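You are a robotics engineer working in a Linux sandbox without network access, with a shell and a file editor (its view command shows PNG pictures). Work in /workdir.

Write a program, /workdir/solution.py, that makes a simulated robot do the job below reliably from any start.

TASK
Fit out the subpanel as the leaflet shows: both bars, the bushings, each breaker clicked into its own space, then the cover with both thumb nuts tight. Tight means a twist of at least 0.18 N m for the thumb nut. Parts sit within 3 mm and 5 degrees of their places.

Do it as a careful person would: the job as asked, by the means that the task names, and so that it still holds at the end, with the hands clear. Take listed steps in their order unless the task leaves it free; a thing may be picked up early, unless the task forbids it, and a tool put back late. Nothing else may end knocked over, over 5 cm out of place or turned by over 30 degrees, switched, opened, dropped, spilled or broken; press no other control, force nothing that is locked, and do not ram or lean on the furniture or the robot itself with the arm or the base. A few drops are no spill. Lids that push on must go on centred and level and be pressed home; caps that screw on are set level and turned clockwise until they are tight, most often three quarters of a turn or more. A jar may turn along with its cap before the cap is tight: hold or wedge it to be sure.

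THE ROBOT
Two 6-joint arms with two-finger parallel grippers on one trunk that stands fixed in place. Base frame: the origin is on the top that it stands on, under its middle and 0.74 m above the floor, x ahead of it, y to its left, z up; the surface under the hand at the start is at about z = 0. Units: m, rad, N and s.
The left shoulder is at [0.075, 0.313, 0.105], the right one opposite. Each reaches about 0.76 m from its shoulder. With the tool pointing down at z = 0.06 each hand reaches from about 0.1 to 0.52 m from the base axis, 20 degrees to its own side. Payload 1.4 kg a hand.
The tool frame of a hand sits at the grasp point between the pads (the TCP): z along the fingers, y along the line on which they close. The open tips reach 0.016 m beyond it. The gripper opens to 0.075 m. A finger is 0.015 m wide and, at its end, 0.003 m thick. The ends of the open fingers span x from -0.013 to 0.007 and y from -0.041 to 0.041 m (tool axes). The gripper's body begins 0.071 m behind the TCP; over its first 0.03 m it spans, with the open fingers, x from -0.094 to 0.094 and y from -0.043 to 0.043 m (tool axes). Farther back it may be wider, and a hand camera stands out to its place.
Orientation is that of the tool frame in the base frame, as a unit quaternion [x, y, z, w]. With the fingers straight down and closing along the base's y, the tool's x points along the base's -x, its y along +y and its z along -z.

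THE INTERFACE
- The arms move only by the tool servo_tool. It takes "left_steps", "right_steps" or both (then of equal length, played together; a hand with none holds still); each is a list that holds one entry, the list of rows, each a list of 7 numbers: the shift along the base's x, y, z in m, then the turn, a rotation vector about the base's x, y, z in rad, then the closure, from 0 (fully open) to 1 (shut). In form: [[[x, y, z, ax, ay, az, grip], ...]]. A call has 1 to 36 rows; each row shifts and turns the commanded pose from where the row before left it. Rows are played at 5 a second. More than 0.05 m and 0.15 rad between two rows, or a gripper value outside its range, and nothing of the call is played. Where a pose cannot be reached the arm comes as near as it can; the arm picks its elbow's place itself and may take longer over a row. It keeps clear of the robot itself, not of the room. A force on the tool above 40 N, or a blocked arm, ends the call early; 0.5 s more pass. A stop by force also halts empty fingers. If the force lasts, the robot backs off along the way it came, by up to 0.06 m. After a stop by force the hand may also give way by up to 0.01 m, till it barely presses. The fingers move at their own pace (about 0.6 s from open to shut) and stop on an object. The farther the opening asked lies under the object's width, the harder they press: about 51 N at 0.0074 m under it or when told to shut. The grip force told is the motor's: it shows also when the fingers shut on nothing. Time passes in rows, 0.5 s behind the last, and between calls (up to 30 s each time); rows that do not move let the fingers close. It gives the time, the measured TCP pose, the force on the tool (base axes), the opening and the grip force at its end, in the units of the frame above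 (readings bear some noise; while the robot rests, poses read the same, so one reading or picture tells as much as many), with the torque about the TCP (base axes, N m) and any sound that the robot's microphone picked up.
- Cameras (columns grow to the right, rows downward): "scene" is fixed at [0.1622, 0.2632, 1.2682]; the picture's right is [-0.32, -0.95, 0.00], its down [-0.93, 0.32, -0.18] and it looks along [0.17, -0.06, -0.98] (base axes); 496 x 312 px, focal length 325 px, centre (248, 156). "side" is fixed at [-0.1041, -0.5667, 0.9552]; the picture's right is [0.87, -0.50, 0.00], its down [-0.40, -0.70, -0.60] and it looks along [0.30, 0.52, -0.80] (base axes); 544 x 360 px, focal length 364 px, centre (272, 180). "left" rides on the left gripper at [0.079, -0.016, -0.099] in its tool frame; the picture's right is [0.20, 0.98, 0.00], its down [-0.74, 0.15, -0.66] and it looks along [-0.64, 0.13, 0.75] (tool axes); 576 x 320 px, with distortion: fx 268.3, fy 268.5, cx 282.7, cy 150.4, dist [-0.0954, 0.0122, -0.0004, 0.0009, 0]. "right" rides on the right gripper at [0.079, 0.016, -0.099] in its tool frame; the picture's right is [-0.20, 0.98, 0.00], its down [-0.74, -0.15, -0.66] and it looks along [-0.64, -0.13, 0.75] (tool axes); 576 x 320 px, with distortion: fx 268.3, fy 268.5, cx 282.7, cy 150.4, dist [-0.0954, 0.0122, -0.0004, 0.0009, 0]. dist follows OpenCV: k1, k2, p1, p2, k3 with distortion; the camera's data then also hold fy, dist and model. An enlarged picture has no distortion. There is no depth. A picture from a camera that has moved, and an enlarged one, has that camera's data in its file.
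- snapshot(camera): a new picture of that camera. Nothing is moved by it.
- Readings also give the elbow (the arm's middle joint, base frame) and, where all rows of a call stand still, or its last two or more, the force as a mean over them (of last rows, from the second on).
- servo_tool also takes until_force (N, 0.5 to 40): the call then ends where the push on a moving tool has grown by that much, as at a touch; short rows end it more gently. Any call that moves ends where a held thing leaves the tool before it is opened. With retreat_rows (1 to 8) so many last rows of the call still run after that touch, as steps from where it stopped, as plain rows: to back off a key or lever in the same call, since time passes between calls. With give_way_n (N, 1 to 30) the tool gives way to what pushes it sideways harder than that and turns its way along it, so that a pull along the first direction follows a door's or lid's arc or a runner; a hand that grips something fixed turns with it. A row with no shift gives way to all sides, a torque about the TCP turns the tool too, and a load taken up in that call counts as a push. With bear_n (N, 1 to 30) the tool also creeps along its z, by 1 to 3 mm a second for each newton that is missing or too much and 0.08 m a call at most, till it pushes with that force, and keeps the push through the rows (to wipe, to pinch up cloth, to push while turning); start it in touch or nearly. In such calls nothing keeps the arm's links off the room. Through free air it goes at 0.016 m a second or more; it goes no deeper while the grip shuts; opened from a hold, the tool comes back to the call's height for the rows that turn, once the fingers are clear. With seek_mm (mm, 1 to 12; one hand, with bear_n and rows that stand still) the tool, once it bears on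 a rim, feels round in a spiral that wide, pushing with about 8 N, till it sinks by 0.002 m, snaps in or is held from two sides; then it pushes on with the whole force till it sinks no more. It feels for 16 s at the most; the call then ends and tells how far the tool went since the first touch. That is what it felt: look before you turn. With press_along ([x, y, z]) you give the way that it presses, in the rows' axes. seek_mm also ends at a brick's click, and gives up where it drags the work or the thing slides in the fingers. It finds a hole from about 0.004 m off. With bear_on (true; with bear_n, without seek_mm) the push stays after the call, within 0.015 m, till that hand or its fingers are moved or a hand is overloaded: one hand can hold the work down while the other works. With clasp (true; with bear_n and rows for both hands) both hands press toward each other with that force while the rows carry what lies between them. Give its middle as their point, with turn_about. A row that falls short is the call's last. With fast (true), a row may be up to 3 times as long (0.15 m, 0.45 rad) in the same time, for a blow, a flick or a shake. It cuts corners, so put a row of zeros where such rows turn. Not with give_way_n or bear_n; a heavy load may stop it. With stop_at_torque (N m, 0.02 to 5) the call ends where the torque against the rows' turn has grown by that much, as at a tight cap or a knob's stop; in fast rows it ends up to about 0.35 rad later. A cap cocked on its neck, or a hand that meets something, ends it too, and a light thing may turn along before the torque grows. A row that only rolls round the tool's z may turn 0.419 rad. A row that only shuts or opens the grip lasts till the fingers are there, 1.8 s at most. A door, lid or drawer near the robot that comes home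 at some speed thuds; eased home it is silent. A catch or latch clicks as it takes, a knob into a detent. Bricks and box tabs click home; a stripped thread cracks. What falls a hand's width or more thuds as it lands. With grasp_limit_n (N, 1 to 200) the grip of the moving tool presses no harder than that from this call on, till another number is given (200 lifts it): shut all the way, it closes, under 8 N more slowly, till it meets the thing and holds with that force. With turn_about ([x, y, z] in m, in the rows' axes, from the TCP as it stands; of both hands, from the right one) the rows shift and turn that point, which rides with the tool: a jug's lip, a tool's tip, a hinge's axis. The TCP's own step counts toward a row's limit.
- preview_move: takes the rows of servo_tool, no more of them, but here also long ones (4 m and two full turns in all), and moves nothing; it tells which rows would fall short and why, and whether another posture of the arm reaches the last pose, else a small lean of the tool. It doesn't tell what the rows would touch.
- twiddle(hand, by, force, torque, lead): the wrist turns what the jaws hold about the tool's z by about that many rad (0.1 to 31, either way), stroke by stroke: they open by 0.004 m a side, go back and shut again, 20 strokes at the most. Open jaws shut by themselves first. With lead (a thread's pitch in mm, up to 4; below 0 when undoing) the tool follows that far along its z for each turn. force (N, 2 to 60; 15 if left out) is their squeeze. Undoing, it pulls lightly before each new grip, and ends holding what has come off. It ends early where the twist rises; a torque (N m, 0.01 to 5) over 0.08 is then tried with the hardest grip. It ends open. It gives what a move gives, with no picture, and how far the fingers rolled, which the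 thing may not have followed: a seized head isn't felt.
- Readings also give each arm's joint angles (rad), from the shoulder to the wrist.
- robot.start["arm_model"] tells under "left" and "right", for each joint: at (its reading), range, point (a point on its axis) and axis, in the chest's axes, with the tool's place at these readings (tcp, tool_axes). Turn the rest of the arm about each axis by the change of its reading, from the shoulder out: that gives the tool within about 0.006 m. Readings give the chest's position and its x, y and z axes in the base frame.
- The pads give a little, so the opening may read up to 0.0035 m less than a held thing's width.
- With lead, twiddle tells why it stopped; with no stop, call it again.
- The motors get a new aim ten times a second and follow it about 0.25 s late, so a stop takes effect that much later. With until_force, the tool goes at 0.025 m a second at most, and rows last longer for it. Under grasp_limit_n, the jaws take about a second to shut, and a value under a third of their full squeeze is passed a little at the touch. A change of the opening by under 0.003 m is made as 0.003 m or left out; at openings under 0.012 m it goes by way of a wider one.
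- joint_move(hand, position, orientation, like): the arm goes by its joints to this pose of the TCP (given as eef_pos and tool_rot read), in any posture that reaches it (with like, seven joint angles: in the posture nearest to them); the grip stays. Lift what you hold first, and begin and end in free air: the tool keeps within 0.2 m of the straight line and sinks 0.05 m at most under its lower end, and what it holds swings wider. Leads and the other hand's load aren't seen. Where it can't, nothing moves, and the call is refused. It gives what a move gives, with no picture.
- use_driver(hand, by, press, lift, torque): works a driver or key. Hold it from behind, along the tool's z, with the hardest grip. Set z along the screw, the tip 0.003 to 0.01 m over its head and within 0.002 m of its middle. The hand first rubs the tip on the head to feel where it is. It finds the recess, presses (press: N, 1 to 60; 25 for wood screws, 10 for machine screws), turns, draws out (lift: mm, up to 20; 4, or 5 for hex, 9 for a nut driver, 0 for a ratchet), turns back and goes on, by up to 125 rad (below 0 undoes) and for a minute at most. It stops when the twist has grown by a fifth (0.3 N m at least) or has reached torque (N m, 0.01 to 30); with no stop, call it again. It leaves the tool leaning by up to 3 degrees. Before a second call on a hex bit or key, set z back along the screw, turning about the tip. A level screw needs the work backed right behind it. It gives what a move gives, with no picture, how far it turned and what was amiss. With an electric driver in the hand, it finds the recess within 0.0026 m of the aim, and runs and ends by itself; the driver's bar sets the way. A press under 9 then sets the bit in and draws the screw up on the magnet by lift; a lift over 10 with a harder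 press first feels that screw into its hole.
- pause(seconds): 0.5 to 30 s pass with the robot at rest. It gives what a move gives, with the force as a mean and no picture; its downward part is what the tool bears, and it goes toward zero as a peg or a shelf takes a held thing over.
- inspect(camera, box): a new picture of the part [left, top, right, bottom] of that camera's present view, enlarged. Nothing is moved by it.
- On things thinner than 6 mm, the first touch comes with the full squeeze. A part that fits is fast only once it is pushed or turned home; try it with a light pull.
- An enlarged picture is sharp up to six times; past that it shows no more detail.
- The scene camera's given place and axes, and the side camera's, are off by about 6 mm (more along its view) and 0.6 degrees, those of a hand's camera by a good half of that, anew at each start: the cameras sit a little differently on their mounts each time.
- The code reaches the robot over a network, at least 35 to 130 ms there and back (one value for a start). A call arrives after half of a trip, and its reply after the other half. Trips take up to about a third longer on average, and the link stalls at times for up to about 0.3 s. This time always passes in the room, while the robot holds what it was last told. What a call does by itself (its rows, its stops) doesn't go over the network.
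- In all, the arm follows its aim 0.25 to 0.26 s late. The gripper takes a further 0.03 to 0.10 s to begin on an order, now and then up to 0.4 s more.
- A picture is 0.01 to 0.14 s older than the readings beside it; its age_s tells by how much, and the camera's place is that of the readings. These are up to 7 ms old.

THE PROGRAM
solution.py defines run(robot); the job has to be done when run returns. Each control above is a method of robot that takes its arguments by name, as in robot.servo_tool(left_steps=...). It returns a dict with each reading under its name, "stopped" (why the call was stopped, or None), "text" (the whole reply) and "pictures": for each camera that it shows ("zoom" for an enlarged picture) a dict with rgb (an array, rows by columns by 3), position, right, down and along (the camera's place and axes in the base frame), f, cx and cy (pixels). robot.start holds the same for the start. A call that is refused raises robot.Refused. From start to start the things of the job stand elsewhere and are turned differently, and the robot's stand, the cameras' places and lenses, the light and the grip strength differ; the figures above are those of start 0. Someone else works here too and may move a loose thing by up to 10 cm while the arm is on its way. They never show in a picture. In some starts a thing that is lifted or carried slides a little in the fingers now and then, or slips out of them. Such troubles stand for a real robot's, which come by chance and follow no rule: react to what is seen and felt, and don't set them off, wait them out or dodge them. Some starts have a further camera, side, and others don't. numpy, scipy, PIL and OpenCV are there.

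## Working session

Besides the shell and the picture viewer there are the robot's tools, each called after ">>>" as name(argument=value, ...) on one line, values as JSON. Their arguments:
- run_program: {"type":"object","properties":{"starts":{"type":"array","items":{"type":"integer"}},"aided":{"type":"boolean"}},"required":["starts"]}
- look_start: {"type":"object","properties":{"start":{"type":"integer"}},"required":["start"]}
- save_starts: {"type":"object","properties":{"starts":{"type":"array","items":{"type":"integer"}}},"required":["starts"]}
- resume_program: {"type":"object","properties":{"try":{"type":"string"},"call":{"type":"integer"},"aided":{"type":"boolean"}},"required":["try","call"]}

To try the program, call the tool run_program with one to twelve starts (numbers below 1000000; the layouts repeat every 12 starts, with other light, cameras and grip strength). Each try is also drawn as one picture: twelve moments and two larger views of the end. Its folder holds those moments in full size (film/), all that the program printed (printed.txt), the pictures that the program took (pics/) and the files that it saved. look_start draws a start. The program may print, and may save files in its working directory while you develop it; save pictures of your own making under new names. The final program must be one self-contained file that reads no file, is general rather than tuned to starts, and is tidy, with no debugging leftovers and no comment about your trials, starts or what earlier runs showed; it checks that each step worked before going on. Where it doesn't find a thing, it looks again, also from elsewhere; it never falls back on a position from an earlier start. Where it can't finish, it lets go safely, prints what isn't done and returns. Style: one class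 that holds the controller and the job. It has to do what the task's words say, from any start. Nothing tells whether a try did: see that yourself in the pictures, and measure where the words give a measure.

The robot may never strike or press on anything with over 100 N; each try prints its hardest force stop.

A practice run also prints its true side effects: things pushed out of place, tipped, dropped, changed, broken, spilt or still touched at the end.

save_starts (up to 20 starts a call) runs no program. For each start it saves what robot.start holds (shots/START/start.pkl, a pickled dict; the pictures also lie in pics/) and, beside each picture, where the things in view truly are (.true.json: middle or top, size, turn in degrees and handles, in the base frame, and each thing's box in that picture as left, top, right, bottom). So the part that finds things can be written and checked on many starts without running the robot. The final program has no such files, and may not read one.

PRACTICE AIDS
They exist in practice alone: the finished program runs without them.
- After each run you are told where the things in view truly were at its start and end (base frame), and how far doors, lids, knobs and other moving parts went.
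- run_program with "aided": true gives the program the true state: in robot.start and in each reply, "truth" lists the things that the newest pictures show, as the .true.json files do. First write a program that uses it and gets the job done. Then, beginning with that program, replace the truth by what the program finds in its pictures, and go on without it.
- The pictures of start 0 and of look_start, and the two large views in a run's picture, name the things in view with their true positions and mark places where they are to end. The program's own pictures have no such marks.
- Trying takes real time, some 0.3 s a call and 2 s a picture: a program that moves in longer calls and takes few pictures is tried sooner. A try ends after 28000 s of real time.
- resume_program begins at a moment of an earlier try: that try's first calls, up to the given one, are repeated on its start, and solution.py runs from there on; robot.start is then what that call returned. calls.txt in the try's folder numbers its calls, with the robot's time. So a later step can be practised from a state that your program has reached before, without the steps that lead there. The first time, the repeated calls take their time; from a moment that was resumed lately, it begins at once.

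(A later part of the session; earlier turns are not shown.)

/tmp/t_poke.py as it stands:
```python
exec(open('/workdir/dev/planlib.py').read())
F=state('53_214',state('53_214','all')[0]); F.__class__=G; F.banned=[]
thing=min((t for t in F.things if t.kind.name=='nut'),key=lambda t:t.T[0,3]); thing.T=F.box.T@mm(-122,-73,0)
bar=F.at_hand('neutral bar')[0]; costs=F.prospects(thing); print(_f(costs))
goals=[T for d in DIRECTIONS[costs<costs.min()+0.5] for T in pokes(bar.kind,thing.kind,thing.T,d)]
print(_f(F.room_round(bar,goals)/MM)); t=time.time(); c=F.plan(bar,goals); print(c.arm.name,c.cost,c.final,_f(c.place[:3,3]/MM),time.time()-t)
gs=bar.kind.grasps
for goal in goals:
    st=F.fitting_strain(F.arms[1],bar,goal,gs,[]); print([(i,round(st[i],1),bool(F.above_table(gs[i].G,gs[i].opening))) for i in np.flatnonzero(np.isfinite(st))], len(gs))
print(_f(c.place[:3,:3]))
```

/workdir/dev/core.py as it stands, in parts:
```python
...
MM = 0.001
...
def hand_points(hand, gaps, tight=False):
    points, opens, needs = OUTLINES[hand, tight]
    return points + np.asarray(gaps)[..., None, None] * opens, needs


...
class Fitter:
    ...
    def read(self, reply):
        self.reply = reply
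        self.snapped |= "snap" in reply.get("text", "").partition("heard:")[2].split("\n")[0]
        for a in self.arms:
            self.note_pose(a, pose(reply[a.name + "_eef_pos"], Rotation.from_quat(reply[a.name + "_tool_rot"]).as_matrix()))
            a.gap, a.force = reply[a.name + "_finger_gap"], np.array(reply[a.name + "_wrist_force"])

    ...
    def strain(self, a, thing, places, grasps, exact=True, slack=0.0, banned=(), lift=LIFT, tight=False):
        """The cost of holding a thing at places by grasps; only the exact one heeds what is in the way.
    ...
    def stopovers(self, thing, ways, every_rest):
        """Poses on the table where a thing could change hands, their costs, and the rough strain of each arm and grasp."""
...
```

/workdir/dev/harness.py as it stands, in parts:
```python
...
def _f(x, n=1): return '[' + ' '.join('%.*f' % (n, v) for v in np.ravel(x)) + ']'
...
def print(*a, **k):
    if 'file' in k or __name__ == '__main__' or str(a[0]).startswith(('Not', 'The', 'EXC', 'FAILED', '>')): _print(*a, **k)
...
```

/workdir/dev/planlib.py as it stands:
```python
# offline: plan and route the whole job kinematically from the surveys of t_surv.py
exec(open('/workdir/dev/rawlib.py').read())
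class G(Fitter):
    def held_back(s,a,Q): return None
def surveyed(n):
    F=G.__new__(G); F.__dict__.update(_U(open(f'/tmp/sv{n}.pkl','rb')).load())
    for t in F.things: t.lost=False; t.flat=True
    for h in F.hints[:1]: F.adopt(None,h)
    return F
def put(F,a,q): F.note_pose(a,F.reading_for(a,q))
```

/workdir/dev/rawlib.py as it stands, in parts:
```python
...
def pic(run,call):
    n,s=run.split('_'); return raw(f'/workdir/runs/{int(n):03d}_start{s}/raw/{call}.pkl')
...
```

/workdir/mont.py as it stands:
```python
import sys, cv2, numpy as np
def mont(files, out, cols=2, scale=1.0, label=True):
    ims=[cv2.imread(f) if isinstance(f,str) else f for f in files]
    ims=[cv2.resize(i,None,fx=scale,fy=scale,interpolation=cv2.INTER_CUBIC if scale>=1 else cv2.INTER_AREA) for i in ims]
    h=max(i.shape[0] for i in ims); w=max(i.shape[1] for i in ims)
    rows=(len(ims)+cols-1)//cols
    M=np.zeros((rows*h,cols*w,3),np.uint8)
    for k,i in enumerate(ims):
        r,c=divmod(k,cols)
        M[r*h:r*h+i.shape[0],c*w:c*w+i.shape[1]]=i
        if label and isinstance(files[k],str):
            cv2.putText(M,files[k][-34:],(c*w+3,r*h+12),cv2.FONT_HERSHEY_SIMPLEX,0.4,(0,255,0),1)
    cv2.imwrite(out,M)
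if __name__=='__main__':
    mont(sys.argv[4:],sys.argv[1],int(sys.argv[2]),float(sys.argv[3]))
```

```bash
cd /workdir/dev; export OMP_NUM_THREADS=1 OPENBLAS_NUM_THREADS=1; cat >> /tmp/t_poke.py <<'EOF'
print('here',_f(bar.T[:3,3]/MM),_f(bar.T[2,:3]))
places,stay,strains=F.stopovers(bar,gs,False); print(len(places),[np.isfinite(strains[:,1,i]).sum() for i in (84,85,86,87)])
for i in (84,86):
    j=np.flatnonzero(np.isfinite(strains[:,1,i])); ex=F.strain(F.arms[1],bar,places[j],[gs[i]])[:,0]; print(i,np.isfinite(ex).sum(),ex.min())
    pts,needs=hand_points('right',gs[i].opening); print(((pts@gs[i].G[2,:3]+gs[i].G[2,3]-needs).min())/MM)
EOF
python3 /tmp/t_poke.py | sed 's/np.int64//g; s/np.float64//g' | tail -7
```

```text
[0.0 -1.0 -0.0 0.0 0.0 -1.0 1.0 0.0 0.0]
here [353.1 244.4 17.6] [0.0 -0.0 -1.0]
1536 [(62), (133), (64), (184)]
84 32 0.1850798659450234
2.185032064489097
86 7 0.212167741233754
2.185032064489097
```

>>> run_program(starts=[238,250,298,214], aided=true)

```text
start 238: the program ran to its end; ended at 297 s after 154 calls; force stops 0; side effects: none; picture: runs/054_start238/film.png
truly, at the start (base frame, m): neutral bar middle [0.352, 0.245, 0.008], turned 142.0 degrees; ground bar middle [0.574, -0.039, 0.008], turned -7.0 degrees; cable bushing middle [0.511, 0.014, 0.013], turned 105.0 degrees; cable bushing middle [0.42, -0.367, 0.013], turned -109.0 degrees; cable bushing middle [0.449, -0.287, 0.013], turned 121.0 degrees; subpanel cover middle [0.235, 0.011, 0.02], turned -167.0 degrees; orange double breaker middle [0.212, -0.808, 0.025], turned -131.0 degrees; yellow breaker middle [0.292, -0.503, 0.012], turned 175.0 degrees; white breaker middle [0.396, -0.644, 0.012], turned 84.0 degrees; blue breaker middle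 [0.296, -0.595, 0.012], turned 98.0 degrees; yellow breaker middle [0.355, -0.799, 0.012], turned -64.0 degrees; yellow breaker middle [0.117, -0.697, 0.012], turned 175.0 degrees; white breaker middle [0.099, -0.557, 0.012], turned -104.0 degrees; thumb nut middle [0.123, -0.373, 0.008], turned 149.0 degrees; thumb nut middle [0.43, -0.487, 0.008], turned 102.0 degrees
truly, at the end (base frame, m): neutral bar middle [0.06, -0.822, 0.008], turned 151.0 degrees; ground bar middle [0.574, -0.039, 0.008], turned -7.0 degrees; cable bushing middle [0.511, 0.014, 0.013], turned 105.0 degrees; cable bushing middle [0.42, -0.367, 0.013], turned -109.0 degrees; cable bushing middle [0.449, -0.287, 0.013], turned 121.0 degrees; subpanel cover middle [0.235, 0.011, 0.02], turned -167.0 degrees; orange double breaker middle [0.212, -0.808, 0.025], turned -131.0 degrees; yellow breaker middle [0.292, -0.503, 0.012], turned 175.0 degrees; white breaker middle [0.396, -0.644, 0.012], turned 84.0 degrees; blue breaker middle [0.296, -0.595, 0.012], turned 98.0 degrees; yellow breaker middle [0.355, -0.799, 0.012], turned -64.0 degrees; yellow breaker middle [0.117, -0.697, 0.012], turned 175.0 degrees; white breaker middle [0.099, -0.557, 0.012], turned -104.0 degrees; thumb nut middle [0.122, -0.423, 0.008], turned 135.0 degrees; thumb nut middle [0.43, -0.487, 0.008], turned 102.0 degrees
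> [430 -490 -0] False grasp 0.1 true-err [-0 -3 -1] tilt 0 t 297
> [123 -434 0] False grasp 0.6 true-err [1 -11 -0] tilt 0 t 297

start 250: the program ran to its end; ended at 301 s after 151 calls; force stops 0; side effects: none; picture: runs/054_start250/film.png
truly, at the start (base frame, m): neutral bar middle [0.352, 0.245, 0.008], turned 142.0 degrees; ground bar middle [0.574, -0.039, 0.008], turned -7.0 degrees; cable bushing middle [0.511, 0.014, 0.013], turned 105.0 degrees; cable bushing middle [0.42, -0.367, 0.013], turned -109.0 degrees; cable bushing middle [0.449, -0.287, 0.013], turned 121.0 degrees; subpanel cover middle [0.235, 0.011, 0.02], turned -167.0 degrees; orange double breaker middle [0.212, -0.808, 0.025], turned -131.0 degrees; yellow breaker middle [0.292, -0.503, 0.012], turned 175.0 degrees; white breaker middle [0.396, -0.644, 0.012], turned 84.0 degrees; blue breaker middle [0.296, -0.595, 0.012], turned 98.0 degrees; yellow breaker middle [0.355, -0.799, 0.012], turned -64.0 degrees; yellow breaker middle [0.117, -0.697, 0.012], turned 175.0 degrees; white breaker middle [0.099, -0.557, 0.012], turned -104.0 degrees; thumb nut middle [0.123, -0.373, 0.008], turned 149.0 degrees; thumb nut middle [0.43, -0.487, 0.008], turned 102.0 degrees
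truly, at the end (base frame, m): neutral bar middle [0.42, -0.179, 0.008], turned 121.0 degrees; ground bar middle [0.574, -0.039, 0.008], turned -7.0 degrees; cable bushing middle [0.511, 0.014, 0.013], turned 105.0 degrees; cable bushing middle [0.42, -0.367, 0.013], turned -109.0 degrees; cable bushing middle [0.449, -0.287, 0.013], turned 121.0 degrees; subpanel cover middle [0.235, 0.011, 0.02], turned -167.0 degrees; orange double breaker middle [0.212, -0.808, 0.025], turned -131.0 degrees; yellow breaker middle [0.292, -0.503, 0.012], turned 175.0 degrees; white breaker middle [0.396, -0.644, 0.012], turned 84.0 degrees; blue breaker middle [0.296, -0.595, 0.012], turned 98.0 degrees; yellow breaker middle [0.355, -0.799, 0.012], turned -64.0 degrees; yellow breaker middle [0.117, -0.697, 0.012], turned 175.0 degrees; white breaker middle [0.099, -0.557, 0.012], turned -104.0 degrees; thumb nut middle [0.124, -0.423, 0.008], turned 147.0 degrees; thumb nut middle [0.43, -0.487, 0.008], turned 102.0 degrees; leaflet middle [0.625, -0.305, 0.133], turned -85.0 degrees
> [431 -492 -0] False grasp 0.1 true-err [1 -5 -1] tilt 0 t 301
> [124 -440 0] False grasp 0.3 true-err [-0 -17 -0] tilt 0 t 301

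start 298: the program ran to its end; ended at 292 s after 153 calls; force stops 0; side effects: none; picture: runs/054_start298/film.png
truly, at the start (base frame, m): neutral bar middle [0.352, 0.245, 0.008], turned 142.0 degrees; ground bar middle [0.574, -0.039, 0.008], turned -7.0 degrees; cable bushing middle [0.511, 0.014, 0.013], turned 105.0 degrees; cable bushing middle [0.42, -0.367, 0.013], turned -109.0 degrees; cable bushing middle [0.449, -0.287, 0.013], turned 121.0 degrees; subpanel cover middle [0.235, 0.011, 0.02], turned -167.0 degrees; orange double breaker middle [0.212, -0.808, 0.025], turned -131.0 degrees; yellow breaker middle [0.292, -0.503, 0.012], turned 175.0 degrees; white breaker middle [0.396, -0.644, 0.012], turned 84.0 degrees; blue breaker middle [0.296, -0.595, 0.012], turned 98.0 degrees; yellow breaker middle [0.355, -0.799, 0.012], turned -64.0 degrees; yellow breaker middle [0.117, -0.697, 0.012], turned 175.0 degrees; white breaker middle [0.099, -0.557, 0.012], turned -104.0 degrees; thumb nut middle [0.123, -0.373, 0.008], turned 149.0 degrees; thumb nut middle [0.43, -0.487, 0.008], turned 102.0 degrees
truly, at the end (base frame, m): neutral bar middle [0.441, -0.181, 0.008], turned 120.0 degrees; ground bar middle [0.574, -0.039, 0.008], turned -7.0 degrees; cable bushing middle [0.511, 0.014, 0.013], turned 105.0 degrees; cable bushing middle [0.42, -0.367, 0.013], turned -109.0 degrees; cable bushing middle [0.449, -0.287, 0.013], turned 121.0 degrees; subpanel cover middle [0.235, 0.011, 0.02], turned -167.0 degrees; orange double breaker middle [0.212, -0.808, 0.025], turned -131.0 degrees; yellow breaker middle [0.292, -0.503, 0.012], turned 175.0 degrees; white breaker middle [0.396, -0.644, 0.012], turned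 84.0 degrees; blue breaker middle [0.296, -0.595, 0.012], turned 98.0 degrees; yellow breaker middle [0.355, -0.799, 0.012], turned -64.0 degrees; yellow breaker middle [0.117, -0.697, 0.012], turned 175.0 degrees; white breaker middle [0.099, -0.557, 0.012], turned -104.0 degrees; thumb nut middle [0.122, -0.419, 0.008], turned 150.0 degrees; thumb nut middle [0.43, -0.487, 0.008], turned 102.0 degrees; leaflet middle [0.625, -0.305, 0.133], turned -85.0 degrees
> [431 -488 -0] False grasp 0.1 true-err [1 -1 -1] tilt 0 t 292
> [123 -432 0] False grasp 0.5 true-err [1 -13 -0] tilt 0 t 292

start 214: the program ran to its end; ended at 401 s after 220 calls; force stops 0; side effects: none; picture: runs/054_start214/film.png
truly, at the start (base frame, m): neutral bar middle [0.352, 0.245, 0.008], turned 142.0 degrees; ground bar middle [0.574, -0.039, 0.008], turned -7.0 degrees; cable bushing middle [0.511, 0.014, 0.013], turned 105.0 degrees; cable bushing middle [0.42, -0.367, 0.013], turned -109.0 degrees; cable bushing middle [0.449, -0.287, 0.013], turned 121.0 degrees; subpanel cover middle [0.235, 0.011, 0.02], turned -167.0 degrees; orange double breaker middle [0.212, -0.808, 0.025], turned -131.0 degrees; yellow breaker middle [0.292, -0.503, 0.012], turned 175.0 degrees; white breaker middle [0.396, -0.644, 0.012], turned 84.0 degrees; blue breaker middle [0.296, -0.595, 0.012], turned 98.0 degrees; yellow breaker middle [0.355, -0.799, 0.012], turned -64.0 degrees; yellow breaker middle [0.117, -0.697, 0.012], turned 175.0 degrees; white breaker middle [0.099, -0.557, 0.012], turned -104.0 degrees; thumb nut middle [0.123, -0.373, 0.008], turned 149.0 degrees; thumb nut middle [0.43, -0.487, 0.008], turned 102.0 degrees
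truly, at the end (base frame, m): neutral bar middle [0.478, 0.12, 0.045], turned 180.0 degrees; ground bar middle [0.574, -0.039, 0.008], turned -7.0 degrees; cable bushing middle [0.511, 0.014, 0.013], turned 105.0 degrees; cable bushing middle [0.42, -0.367, 0.013], turned -109.0 degrees; cable bushing middle [0.449, -0.287, 0.013], turned 121.0 degrees; subpanel cover middle [0.235, 0.011, 0.02], turned -167.0 degrees; orange double breaker middle [0.212, -0.808, 0.025], turned -131.0 degrees; yellow breaker middle [0.292, -0.503, 0.012], turned 175.0 degrees; white breaker middle [0.396, -0.644, 0.012], turned 84.0 degrees; blue breaker middle [0.296, -0.595, 0.012], turned 98.0 degrees; yellow breaker middle [0.355, -0.799, 0.012], turned -64.0 degrees; yellow breaker middle [0.117, -0.697, 0.012], turned 175.0 degrees; white breaker middle [0.099, -0.557, 0.012], turned -104.0 degrees; thumb nut middle [0.102, -0.426, 0.008], turned 134.0 degrees; thumb nut middle [0.43, -0.487, 0.008], turned 102.0 degrees
> [433 -488 -0] False grasp 0.1 true-err [3 -1 -1] tilt 0 t 401
> [104 -427 0] False grasp 0.3 true-err [2 -1 -0] tilt 0 t 401
```

```bash
cd /workdir/runs; for s in 054*; do echo "== $s"; grep -E "DRAG|TROUBLE|HELDBACK|POKE|TAKE|PUT|REPLAN|DROP|SLID" $s/log.txt | cut -c1-150 | sed 's/DRAG nut right//; s/!! TROUBLE getting at the things RuntimeError//; s/False true-err//'; done
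```

```text
== 054_start214
  95   196 POKE [125 -373 -0]
  95   196 TAKE neutral bar left axis 1  lean 45 [353 244 18]
 106   223 PUT [480 129 45]
 109   230   SLID [0.1 0.1 -4.1][0.5 -0.7 0.0]
 114   235 TAKE neutral bar right axis 1  lean 57 [481 130 45]
 119   251 ('the neutral bar is not where it was')
 119   251  top [125 -373 0] [-0.1 -1.0 0.0] z [-0.06 -0.03 -1.00] open 0 cost 4.31
 144   296   DRAGGED True [124 -387 0]  [2 -0 -0] tilt 0
 144   296  side [124 -387 0] [-0.2 -1.0 0.0] z [-0.03 -0.05 -1.00] open 33 cost 2.40
 158   316   DRAGGED True [122 -398 0]  [2 -1 -0] tilt 0
 158   316  top [122 -398 0] [-0.1 -1.0 0.0] z [-0.12 -0.24 -0.96] open 0 cost 3.77
 190   355   DRAGGED True [119 -408 0]  [2 -0 -0] tilt 0
 190   355  side [119 -408 0] [-0.6 -0.8 0.0] z [0.00 0.08 -1.00] open 75 cost 2.12
 206   383   DRAGGED True [112 -418 0]  [2 -0 -0] tilt 0
 206   383  side [112 -418 0] [-0.6 -0.8 0.0] z [-0.10 0.03 -0.99] open 75 cost 1.87
 220   401   DRAGGED True [104 -427 0]  [2 -1 -0] tilt 0
== 054_start238
  95   192 POKE [123 -376 0]
  95   192 TAKE neutral bar left axis 1  lean 45 [353 243 18]
  99   214   REPLAN
  99   214 TAKE neutral bar left axis 1  lean 40 [352 244 1]
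 109   223   SLID [0.4 -0.6 1.3][6.3 7.8 0.3]
 109   223   REPLAN
 109   223 PUT [344 284 45]
 112   229   SLID [1.0 1.0 -1.2][-6.6 4.8 -0.3]
 118   235 TAKE neutral bar right axis 1  lean 57 [344 283 45]
 144   284 PUT [60 -823 0]
 154   297   DRAGGED poke True [123 -434 0]  [1 -11 -0] tilt 0
== 054_start250
  95   196 POKE [123 -378 0]
  95   196 TAKE neutral bar left axis 1  lean 45 [353 242 18]
  98   213 ('the neutral bar is not where it was')
  99   215 POKE [124 -378 0]
  99   215 TAKE neutral bar left axis 1  lean 30 [352 240 0]
 108   232 PUT [440 -125 0]
 117   243 TAKE neutral bar right axis 1  lean 20 [440 -126 0]
 143   287 PUT [420 -185 0]
 151   301   DRAGGED poke True [124 -440 0]  [-0 -17 -0] tilt 0
== 054_start298
  96   194 POKE [124 -374 -0]
  96   194 TAKE neutral bar left axis 1  lean 30 [352 245 -0]
 107   222 PUT [440 -121 0]
 117   233 TAKE neutral bar right axis 1  lean 20 [441 -123 0]
 145   278 PUT [440 -181 0]
 153   292   DRAGGED poke True [123 -432 0]  [1 -13 -0] tilt 0
```

```bash
cd /workdir/runs; for s in 214 250; do grep -E "neutral|neba" 054_start$s/log.txt | cut -c1-150 | head -24; echo; done; sed -n '/    def observe/,/    def check/p' ../src/f_sense.py;  sed -n '/    def search/,$p' ../src/f_sense.py
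```

```text
  95   196   ADOPT neutral bar [353 244 18] up [0.0 0.0 -1.0] score 2.23
  95   196   obs neba T True n138 m0.97 s0 [0.1 -0.1 -1.1][0.0 0.1 0.0] j2.24 sh1.00 true-err [1 -1 1] tilt 0
  95   196 TAKE neutral bar left axis 1  lean 45 [353 244 18]
  98   216   obs neba T True n188 m0.56 s1 [-1.0 -0.4 -2.0][-0.2 0.1 0.0] j1.47 sh0.99 true-err [0 0 1] tilt 0
  99   216   obs neba T True n183 m0.62 s1 [1.6 -0.9 -1.2][-0.1 -0.1 -0.1]  true-err [1 -0 1] tilt 0
 106   223   obs neba H True n46 m0.62 s1 [1.0 -1.1 0.1][0.2 0.4 0.1]  true-err [2 -1 0] tilt 0
 109   230   obs neba H True n53 m0.76 s0 [0.1 0.1 -0.5][0.3 -0.3 -0.1]  true-err [1 -3 -4] tilt 90
 114   235 TAKE neutral bar right axis 1  lean 57 [481 130 45]
 119   251   obs neba T False n90 m0.74 s1 [-0.3 -2.7 -0.7][0.1 0.3 -1.3] j1.29 sh0.63 true-err [3 1 0] tilt 90
 119   251 !! TROUBLE getting at the things RuntimeError('the neutral bar is not where it was')

  95   196   ADOPT neutral bar [353 242 18] up [0.0 0.0 -1.0] score 2.17
  95   196   obs neba T True n138 m0.96 s0 [-0.2 0.2 -2.1][0.1 0.2 0.0] j2.20 sh1.00 true-err [1 -3 1] tilt 0
  95   196 TAKE neutral bar left axis 1  lean 45 [353 242 18]
  98   213   obs neba T False n186 m0.54 s2 [-1.0 -1.6 -1.3][-0.1 0.2 -0.2] j1.34 sh0.99 true-err [0 -2 1] tilt 0
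  98   213   ADOPT neutral bar [353 240 0] up [-0.0 -0.0 1.0] score 1.68
  98   213   obs neba T True n312 m0.65 s0 [-0.9 0.5 0.6][0.1 0.0 0.1] j1.68 sh0.98 true-err [0 -5 1] tilt 0
  98   213 !! TROUBLE getting at the things RuntimeError('the neutral bar is not where it was')
  99   215 TAKE neutral bar left axis 1  lean 30 [352 240 0]
 101   226   obs neba T True n319 m0.67 s0 [-0.6 1.0 0.2][0.1 0.1 0.1] j1.78 sh0.99 true-err [0 -5 1] tilt 0
 102   226   obs neba T True n312 m0.63 s0 [0.5 -0.3 -0.6][-0.1 0.0 -0.0]  true-err [0 -5 1] tilt 0
 108   232   obs neba H True n150 m0.54 s1 [1.3 -0.7 0.3][-0.8 -0.9 -0.0]  true-err [0 -5 2] tilt 1
 111   237   obs neba H True n147 m0.64 s0 [0.4 -0.6 -0.1][-0.3 -0.2 -0.1]  true-err [1 -5 1] tilt 1
 117   243 TAKE neutral bar right axis 1  lean 20 [440 -126 0]
 122   261   obs neba T True n305 m0.77 s1 [-1.1 0.9 -0.5][0.0 -0.1 0.2] j1.99 sh0.98 true-err [1 -5 1] tilt 0
 123   261   obs neba T True n295 m0.82 s0 [0.1 0.0 -0.5][0.1 -0.1 0.0]  true-err [1 -5 1] tilt 0
 131   269   obs neba H True n228 m0.82 s2 [-0.2 -0.7 -1.2][0.8 0.3 -0.7]  true-err [0 -6 1] tilt 0
 134   277   obs neba H True n101 m0.66 s0 [-0.1 -0.5 -0.2][0.3 0.1 -0.2]  true-err [2 -5 -1] tilt 45
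 146   295   obs neba H True n229 m0.77 s15 [0.5 0.7 1.9][-2.0 -1.0 0.9]  true-err [0 -4 -2] tilt 6

    def observe(self, v, thing):
        """Find a thing near where it is expected and learn from it. True if it is there, None if it is out of sight."""
        k, place, H, others = thing.kind, self.place_of(thing), self.sensitivity(v, thing), self.covering(v, thing)
        doubt = H @ self.P @ H.T + spread(*[0.2] * 6)
        found = track(v, k, place, doubt, others)
        found.seen = None if found.count < 25 else found.match > 0.3
        if v.odds is not None and thing.flat and thing is not self.box:
            found.verdict = verdict = judge(v, k, found.T, others)
            found.seen = True if plausible(verdict, -0.4) else False if verdict.shown > 0.6 else None
            if found.seen and verdict.score < CERTAIN and verdict.shown > 0.6:
                found.seen = judge(v, k, polish(v, k, found.T, 12, 12).T, others).score < verdict.score + 0.25
        if found.seen and k.cap and thing.parent is not self.box:
            thing.votes = min(thing.votes + toggle_vote(v, k.shape, found.T, others), 1.2)
            if thing.votes < 0:
                thing.T, thing.votes = thing.T @ rz(180), 1 - thing.votes
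                return self.observe(v, thing)
        if found.seen:
            noise = inv(found.info + inv(spread(*[300] * 6)))
            off = (np.eye(6) + noise @ inv(4 * doubt)) @ apart(k.shape, found.T, place)
            noise = noise * (1 + found.count / 150) + spread(*[0.15] * 6)
            found.surprise = off @ np.linalg.solve(doubt + noise, off)
            self.learn(H, off, (doubt + noise) * max(1, found.surprise / 20))
            v.T = self.eye(v.source)
        return found

    def tell_from_twins(self, v, thing):
        """See in a close picture whether a small part is turned over in a way that hardly shows. Tells whether it is."""
        k, place, H, others = thing.kind, self.place_of(thing), self.sensitivity(v, thing), self.covering(v, thing)
        if k.cap or k.name == "cover" or k.family == "bar" and thing.parent is not None:
            return False
        doubt = H @ self.P @ H.T + spread(0.5, 0.5, 0.5, 0.6, 0.6, 0.6)
        found = track(v, k, place, doubt, others)
        twins = [settled(k, found.T @ twin) if thing.flat else found.T @ twin for twin in k.twins]
        scores = [f.count * (f.match - 0.4) for f in (track(v, k, T, doubt, others) for T in twins)]
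        if max(scores) < max(found.count * (found.match - 0.32), 10):
            return False
        thing.T = thing.T @ inv(found.T) @ twins[np.argmax(scores)]
        return True

    def check(self, v, first=()):
    def search(self, v):
        """Look in a checked picture for the things that are missing. Doubtful finds are kept as hints."""
        rest = NS(**{**vars(v), "blind": v.blind.copy(), "odds": v.odds.copy(), "strokes": {}})
        close, doubtful = v.source is not self.scene, []
        for found in find_leaflet(v) if self.missing("leaflet") and not close else ():
            self.adopt(v, found)
        for thing in self.things:
            if not thing.lost:
                blot(rest, [apply(self.place_of(thing), solid) for solid in thing.kind.shape.solids],
                     12 if thing.kind.name == "leaflet" else 2)
        for names in SEARCHES:
            kinds, rest.T = [KINDS[name] for name in names if self.missing(name)], v.T
            if kinds:
                certain, others = find(rest, kinds, sum(map(self.missing, names)), self.busy,
                                       CERTAIN_NEAR if close or kinds[0].size >= 0.1 else CERTAIN)
                doubtful += others
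                for found in certain:
                    if self.missing(found.kind.name):
                        self.adopt(v, found)
        hints = self.hints + [NS(kind=f.kind, T=f.T, score=f.score + 0.2 * close, close=close, visited=close)
                              for f in doubtful if self.missing(f.kind.name) and plausible(judge(rest, f.kind, f.T))]
        self.hints = []
        for hint in sorted(hints, key=lambda h: (not h.visited, -h.score)):
            if self.missing(hint.kind.name) and all(h.kind is not hint.kind or distance(h.T, hint.T)[0] > 0.04 for h in self.hints):
                self.hints.append(hint)
        if not close:
            self.map_slats(rest)

    def adopt(self, v, found):
        """Take note of a loose thing that was found."""
        k, flat = found.kind, self.on_table(found.kind, found.T)
        lost = sorted((t for t in self.things if t.lost and t.kind is k), key=lambda t: distance(t.T, found.T)[0])
        self.things = [t for t in self.things if t not in lost[:1]]
        thing = NS(slot=self.allot(np.zeros(6), lying_spread(k, 15, 7) if flat else spread(*[2.5] * 6)), kind=k, parent=None,
                   lost=False, flat=flat, votes=0.0, T=settled(k, found.T) if flat and k.name != "cover" else found.T)
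        self.things.append(thing)
        if k.name == "box":
            self.box = thing
        if v is not None and k.name not in BYSTANDERS:
            self.observe(v, thing)
        return thing

    def silhouettes(self, v):
        """The pixels of a scene picture that show the robot or a small loose thing."""
        mask = v.blind.copy()
        for thing in [t for t in self.loose() if not t.lost and t.kind.size < 0.1]:
            paint(mask, v, apply(thing.T, thing.kind.shape.corners))
        return cv2.dilate(mask, np.ones((9, 9), np.uint8)) > 0

    def note_backdrop(self, v):
        """Keep how the room looks from above without the small loose things."""
        self.backdrop = np.where(self.silhouettes(v)[..., None], np.nan if self.backdrop is None else self.backdrop, v.grey)

    def novelties(self, v, k, near):
        """How clearly each pixel of a scene picture shows something new, and the patches that could be a thing lost near a point."""
        change = v.grey - self.backdrop
        change = norm(change - np.nanmedian(change[::4, ::4], axis=(0, 1)), axis=2)
        novel = np.nan_to_num(np.clip(change / np.nanmedian(change[::4, ::4]) / 3 - 1, 0, 1), nan=0.6) * (v.odds[-1] > 0) * ~self.silhouettes(v)
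        mask = cv2.morphologyEx((novel > 0.7).astype(np.uint8), cv2.MORPH_OPEN, np.ones((2, 2), np.uint8))
        count, labels = cv2.connectedComponents(cv2.dilate(mask, np.ones((9, 9), np.uint8)))
        areas = np.bincount(labels[mask > 0], minlength=count) / (k.shape.area.sum() / 4 * (v.f / v.T[2, 3]) ** 2)
        ranked = []
        for i in np.flatnonzero(areas > 0.08):
            patch = np.argwhere((labels == i) & (mask > 0))[:, ::-1]
            place = on_level(v, patch.mean(0), 0.0)
            if -0.15 < place[0] < 0.85:
                ranked.append((abs(np.log(areas[i])) + norm(place - near) / 0.15, patch))
        return novel, [patch for _, patch in sorted(ranked, key=lambda pair: pair[0])]

    def map_slats(self, v):
        """Note where the cover's wooden stand lies, or may lie hidden under it."""
        for cover in [t for t in self.loose() if t.kind.name == "cover" and not t.lost and not self.slats.any()]:
            cells = np.stack(np.meshgrid(*map(np.arange, TABLE_CELLS), indexing="ij"), -1) * CELL + TABLE_CORNER
            points = np.dstack([cells, np.full(TABLE_CELLS, 0.008)])
            local = np.abs(apply(inv(cover.T), points))
            brown = lookup(v.odds, COLOURS.index("brown"), pixels(v, points)) > 0.3
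            brown = cv2.morphologyEx(brown.astype(np.uint8), cv2.MORPH_OPEN, np.ones((2, 2), np.uint8))
            self.slats = (brown & (norm(local, axis=2) < 0.35) | (local[..., :2] < (0.097, 0.147)).all(-1)).astype(np.uint8)
            self.to_slats = cv2.distanceTransform(1 - self.slats, cv2.DIST_L2, 5) * CELL
```

```bash
cd /workdir/dev; cat rawlib.py ov.py | head -60; sed -n '/^def find(/,/^def [a-z_]*(/p' ../src/d_find.py; grep -E "STEP|TAKE|PUT|TROUBLE|TWIN|ADOPT|DROP|SLID|FIT" ../runs/048_start3003/log.txt | sed -n '/ground/,$p' | cut -c1-140 | awk '$1>150' | head -40
```

```text
import sys,glob; sys.path.insert(0,'/workdir'); sys.path.insert(0,'/workdir/dev')
exec(open('/workdir/dev/core.py').read()); exec(open('/workdir/dev/harness.py').read())
import mont
def raw(path):
    d=_U(open(path,'rb')).load(); v=view(dict(rgb=cv2.imdecode(d['jpg'],1),f=d['f'],cx=d['c'][0]+.5,cy=d['c'][1]+.5),d['T']); v.blind=cv2.imdecode(d['blind'],0); v.d=NS(**d); return v
def draw(v,items,scale=1,col=(0,255,0)):
    im=cv2.resize(v.rgb[...,::-1],None,fx=scale,fy=scale,interpolation=cv2.INTER_CUBIC)
    for s,T in items:
        for u in pixels(v,apply(T,s.edge[seen_edges(v,s,T)])): cv2.circle(im,tuple(np.round(((u+.5)*scale-.5)*8).astype(int)),5,col,-1,cv2.LINE_AA,3)
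    return im
class _R:
    Refused=KeyError; truth=None; calls=0
def state(run,call=None):
    n,s=run.split('_'); ps=sorted(glob.glob(f'/workdir/runs/{int(n):03d}_start{s}/state_*.pkl'),key=lambda p:int(p.split('_')[-1][:-4]))
    if call=='all': return [int(p.split('_')[-1][:-4]) for p in ps]
    F=Fitter.__new__(Fitter); F.__dict__.update(_U(open([p for p in ps if p.endswith(f'_{call}.pkl')][0],'rb')).load()); F.robot=_R(); return F
def pic(run,call):
    n,s=run.split('_'); return raw(f'/workdir/runs/{int(n):03d}_start{s}/raw/{call}.pkl')
def moves(run):
    n,s=run.split('_'); f=open(f'/workdir/runs/{int(n):03d}_start{s}/moves.pkl','rb'); calls=[int(l.split()[0]) for l in open(f'/workdir/runs/{int(n):03d}_start{s}/log.txt') if '   mv ' in l]
    return {c:NS(**dict(zip('name r0 P read force stop o'.split(),pickle.load(f)))) for c in calls}
def why(F,a,Q,gap,skip=None,lim=0.012):
    frames,b=links(a.base,Q),F.other(a); local,needs=hand_points(a.name,gap); points,bodies=apply(frames[6],local),capsules(frames); o={'leeway':F.leeway(a,Q,gap,F.parking(b))}
    if a.held and a.held is not skip:
        skin=apply(a.held.T,a.held.kind.skin); S=apply(frames[6],skin); points,needs=np.concatenate([points,S],1),np.r_[needs,0.02*norm(skin,axis=1)]
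    o['table']=3*(points[...,2]-needs).min(1); o['slats']=(F.over_slats(points)-needs).min(1)
    for i,(s,T,e) in enumerate(F.obstacles(skip)):
        nm=next((k.name for k in KINDS.values() if k.shape is s),'foot')+str(i); o[nm]=clearance([(s,T,e)],points,needs,0.025)
        if o[nm][0]<lim: d=clearance([(s,T,e)],points[0][:,None],np.zeros(1),0.03); j=d.argmin(); print('   ',nm,'nearest tool point',_f(apply(inv(frames[6][0]),points[0,j])/MM,0),'at %.1f'%(d[j]/MM),'in thing',_f(apply(inv(T),points[0,j])/MM,0))
    return {k:_f(v/MM) for k,v in o.items() if v.min()<lim}
import sys,glob; sys.path.insert(0,'/workdir'); import mont,cv2
# usage: ov.py run:call,call run:call ... [cols scale]
fs=[]; rest=[]
for a in sys.argv[1:]:
    if ':' in a:
        r,cs=a.split(':'); n,s=r.split('_'); fs+=[cv2.imread(f'/workdir/runs/{int(n):03d}_start{s}/ov/{c}.jpg') for c in cs.split(',')]
    else: rest.append(float(a))
mont.mont([f for f in fs if f is not None],'/workdir/v/a.png',int(rest[0]) if rest else 2,rest[1] if len(rest)>1 else 0.8)
def find(v, kinds, most, every_rest, certain):
    """Up to so many things of these kinds, which share their main colour, and the finds that score less than certain.

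    Each certain one is taken out of the picture.
    """
    things, doubtful, tried = [], [], []
    while len(things) < most and len(tried) < 2 * most + 8:
        points, size = seeds(v, kinds[0])
        fresh = [p for p in points if all(norm(p - old) > size / 4 for old in tried)]
        if not fresh:
            break
        tried.append(fresh[0])
        (x, y), r = fresh[0].astype(int), int(size) + 1
        for k in kinds:
            window = v.odds[COLOURS.index(k.cap or "any"), max(0, y - r):y + r, max(0, x - r):x + r]
            if (window > 0.5).sum() > 0.02 * size ** 2:
                doubtful += [f for f in search_at(v, k, fresh[0], range(len(k.rests)) if every_rest else k.usual)
                             if plausible(f) and f.bare > -0.4]
        doubtful.sort(key=lambda f: -f.score)
        if doubtful and doubtful[0].score > certain:
            things.append(doubtful.pop(0))
            blot(v, solids_of(things[-1]), 2)
            doubtful = list(filter(plausible, (judge(v, f.kind, f.T) for f in doubtful)))
    return things, doubtful


# The leaflet's title and drawings: from, to across the sheet, and from, to up its slope (mm).
PRINT = np.array([(-72, 195, 270, 290), (112, 188, 195, 245), (12, 88, 188, 235), (-88, -12, 188, 235), (-200, -130, 178, 222),
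                  (105, 195, 88, 135), (28, 100, 88, 140), (-85, -16, 100, 145), (-188, -112, 100, 145),
                  (55, 148, 12, 68), (-152, -50, 3, 71)])


def find_leaflet(v):
 153   278 PUT [460 396 45]
 161   290 TAKE neutral bar left axis 1  lean 50 [461 396 45]
 171   303 PUT [460 387 0]
 179   315 TAKE neutral bar left axis 1  lean 10 [462 386 0]
 192   330   FIT lined [-0.1 -0.1 13.0] [0.0 0.0 -0.6]
 195   333   FIT entered [0.9 -1.0 0.4] [-0.2 0.1 0.0]
 201   338   FIT sits True [0.5 -0.2 0.6] [0.3 -0.7 0.1]
 201   338 STEP fitting the ground bar
 211   345 TAKE ground bar left axis 1  lean 40 [542 521 -0]
 222   361 PUT [460 387 0]
 230   371 TAKE ground bar left axis 1  lean 10 [462 387 0]
 241   385 DROP sabotage ground bar in box at [5 -29 129]
 243   387 !! TROUBLE fitting the ground bar RuntimeError('sabotage')
 260   409   ADOPT ground bar [331 133 22] up [-0.0 0.0 1.0] score 2.43
 260   409 TAKE ground bar left axis 1  lean 19 [331 133 22]
 275   432   FIT lined [-0.1 -0.8 13.8] [-0.2 0.0 -0.1]
 349   493 !! TROUBLE fitting the ground bar RuntimeError('the ground bar does not go in')
 363   501   FIT lined [-0.1 -0.9 12.7] [0.0 0.1 -0.1]
 431   557 !! TROUBLE fitting the ground bar RuntimeError('the ground bar does not go in')
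 445   565   FIT lined [0.5 0.2 13.4] [0.0 -0.0 0.0]
 523   630 !! TROUBLE fitting the ground bar RuntimeError('the ground bar does not go in')
 537   637   FIT lined [0.6 0.2 13.1] [0.2 0.2 0.1]
 611   699 !! TROUBLE fitting the ground bar RuntimeError('the ground bar does not go in')
 611   699 STEP withdrawing
 611   699 PUT [520 486 0]
```

```bash
cd /workdir/dev; awk '$1>=260 && $1<=292' ../runs/048_start3003/log.txt | grep -E "obs grba|mv|FIT" | cut -c1-160; python3 ov.py 48_3003:263,270,274,284 54_214:98,99 3 0.55
```

```text
 261   417   mv l 1 [279.7 206.9 145.3] miss [-0.0 -0.6 -0.3][-0.2 0.1 -0.3] F [1 0 2] gap 24.2    
 262   419   mv l 9 [323.8 136.4 88.1] miss [-3.0 -0.4 0.8][-0.3 0.4 -0.0] F [-0 0 0] gap 24.2    
 263   419   obs grba T True n429 m0.72 s5 [-4.0 2.9 6.7][3.2 -1.3 0.3]  true-err [0 -2 3] tilt 90
 264   419   obs grba T True n408 m0.70 s4 [-2.7 2.2 3.8][2.8 -0.3 0.1]  true-err [-1 -1 5] tilt 90
 265   421   mv l 2 [324.1 137.1 68.3] miss [0.5 -0.3 -0.6][-0.0 -0.2 -0.6] F [1 -1 1] gap 40.3  {'until_force': 22}  
 266   423   mv l 2 [325.4 138.4 54.0] miss [1.1 0.4 1.0][-0.1 0.1 -0.3] F [0 0 1] gap 40.3  {'until_force': 20}  
 267   423   mv l 1 [324.3 138.6 47.3] miss [-0.4 0.2 0.4][0.3 -0.2 -0.1] F [-1 -0 1] gap 40.3    
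 268   424   mv l 1 [324.1 138.9 47.0] miss [-0.2 0.3 -0.4][0.1 0.1 0.1] F [-1 0 3] gap 14.3    
 269   425   mv l 2 [321.9 137.5 74.0] miss [-0.4 -0.1 -2.8][0.0 0.3 0.0] F [0 0 -2] gap 14.3    
 270   425   obs grba H True n245 m0.52 s2 [0.3 -0.7 -0.7][-0.0 0.3 0.5]  true-err [-1 -1 4] tilt 91
 271   429   mv l 12 [246.7 96.8 83.4] miss [1.5 1.0 2.1][-0.1 -0.1 0.8] F [0 1 0] gap 14.3    
 272   429   obs grba H True n254 m0.57 s1 [-0.3 -0.6 -0.4][0.0 0.4 0.0]  true-err [1 0 3] tilt 87
 273   430   mv l 2 [245.4 95.7 64.0] miss [0.1 -0.5 0.4][0.2 0.2 -0.3] F [-0 2 -1] gap 14.3  {'until_force': 20}  
 274   431   mv l 1 [244.7 94.8 60.5] miss [-0.8 -1.4 0.6][-0.3 -0.1 -0.3] F [1 0 6] gap 14.1    
 275   432   mv l 1 [245.3 95.4 60.3] miss [-0.1 -0.7 0.3][-0.2 -0.0 -0.1] F [-2 1 6] gap 14.1    
 275   432   FIT lined [-0.1 -0.8 13.8] [-0.2 0.0 -0.1]
 276   432   obs grba H True n252 m0.54 s2 [-0.1 -1.0 -0.7][1.0 0.1 -0.2]  true-err [1 0 4] tilt 89
 277   433   mv l 1 [245.1 95.3 60.3] miss [-0.4 -1.4 0.9][0.0 0.3 -0.1] F [-3 0 6] gap 14.1    
 278   434   mv l 1 [245.1 95.6 60.2] miss [-0.4 -1.1 0.9][-0.3 0.0 -0.0] F [-2 -1 12] gap 14.1    
 279   435   mv l 1 [244.8 95.5 60.0] miss [-0.7 -1.2 0.7][-0.4 0.1 -0.1] F [-1 1 13] gap 14.1    
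 280   436   mv l 1 [245.3 96.0 59.8] miss [-0.1 -0.7 0.5][-0.3 0.2 0.0] F [-3 2 10] gap 14.1    
 281   437   mv l 5 [244.9 95.2 60.4] miss [-0.3 -1.3 14.9][-0.7 0.2 -0.1] F [-1 1 3] gap 14.1  {'until_force': 8} stopped in row 2 (left hand): the force on th
 282   438   mv l 5 [244.8 94.9 60.9] miss [-0.4 -1.6 15.3][-0.5 0.3 0.0] F [-2 2 0] gap 14.1  {'until_force': 10} stopped in row 3 (left hand): the force on th
 283   438   obs grba H True n249 m0.57 s3 [-0.0 -0.6 -0.7][1.5 -0.0 -0.2]  true-err [1 -0 4] tilt 90
 284   439   mv l 1 [245.2 98.0 62.1] miss [-0.2 -1.6 -0.4][0.5 0.2 -0.1] F [1 -1 -1] gap 14.1    
 285   440   mv l 1 [245.7 100.8 61.6] miss [0.4 1.3 -0.9][0.2 0.1 0.2] F [0 -2 1] gap 14.1    
 286   441   mv l 1 [245.3 100.2 62.3] miss [0.0 0.8 -0.2][0.3 0.1 0.0] F [0 1 -3] gap 14.1    
 287   441   obs grba H True n250 m0.61 s2 [-0.1 1.3 1.0][1.0 0.3 -0.0]  true-err [1 -2 2] tilt 90
 288   442   mv l 1 [244.8 99.8 61.2] miss [-0.5 0.4 -0.6][0.3 -0.2 -0.1] F [2 -1 0] gap 14.1    
 289   443   mv l 1 [245.8 99.8 62.3] miss [0.6 0.5 0.5][0.1 -0.0 0.2] F [-1 1 -2] gap 14.1    
 290   444   mv l 1 [245.3 99.4 62.2] miss [-0.0 0.0 0.4][0.1 -0.1 -0.2] F [-1 1 -2] gap 14.1    
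 291   445   mv l 5 [245.4 98.4 60.8] miss [0.3 -0.8 12.8][-0.1 -0.3 -0.1] F [0 0 1] gap 14.1  {'until_force': 8} stopped in row 3 (left hand): the force on the
 292   446   mv l 5 [245.9 98.8 60.6] miss [0.8 -0.4 12.7][-0.4 -0.4 -0.0] F [-1 0 0] gap 14.1  {'until_force': 10} stopped in row 3 (left hand): the force on t[ WARN:0@0.013] global loadsave.cpp:275 findDecoder imread_('/workdir/runs/048_start3003/ov/274.jpg'): can't open/read file: check file path/integrity
[ WARN:0@0.013] global loadsave.cpp:275 findDecoder imread_('/workdir/runs/048_start3003/ov/284.jpg'): can't open/read file: check file path/integrity
```

```bash
cd /workdir/dev; cat > /tmp/v.py <<'EOF'
exec(open('/workdir/dev/rawlib.py').read())
ims=[cv2.resize(pic(r,c).rgb[...,::-1],(576,320)) for r,c in (('48_3003',263),('48_3003',264),('48_3003',270),('54_214',99),('54_250',102),('54_250',108))]
mont.mont(ims,'/workdir/v/a.png',2,1.0)
EOF
python3 /tmp/v.py
```

```text
(no output)
```

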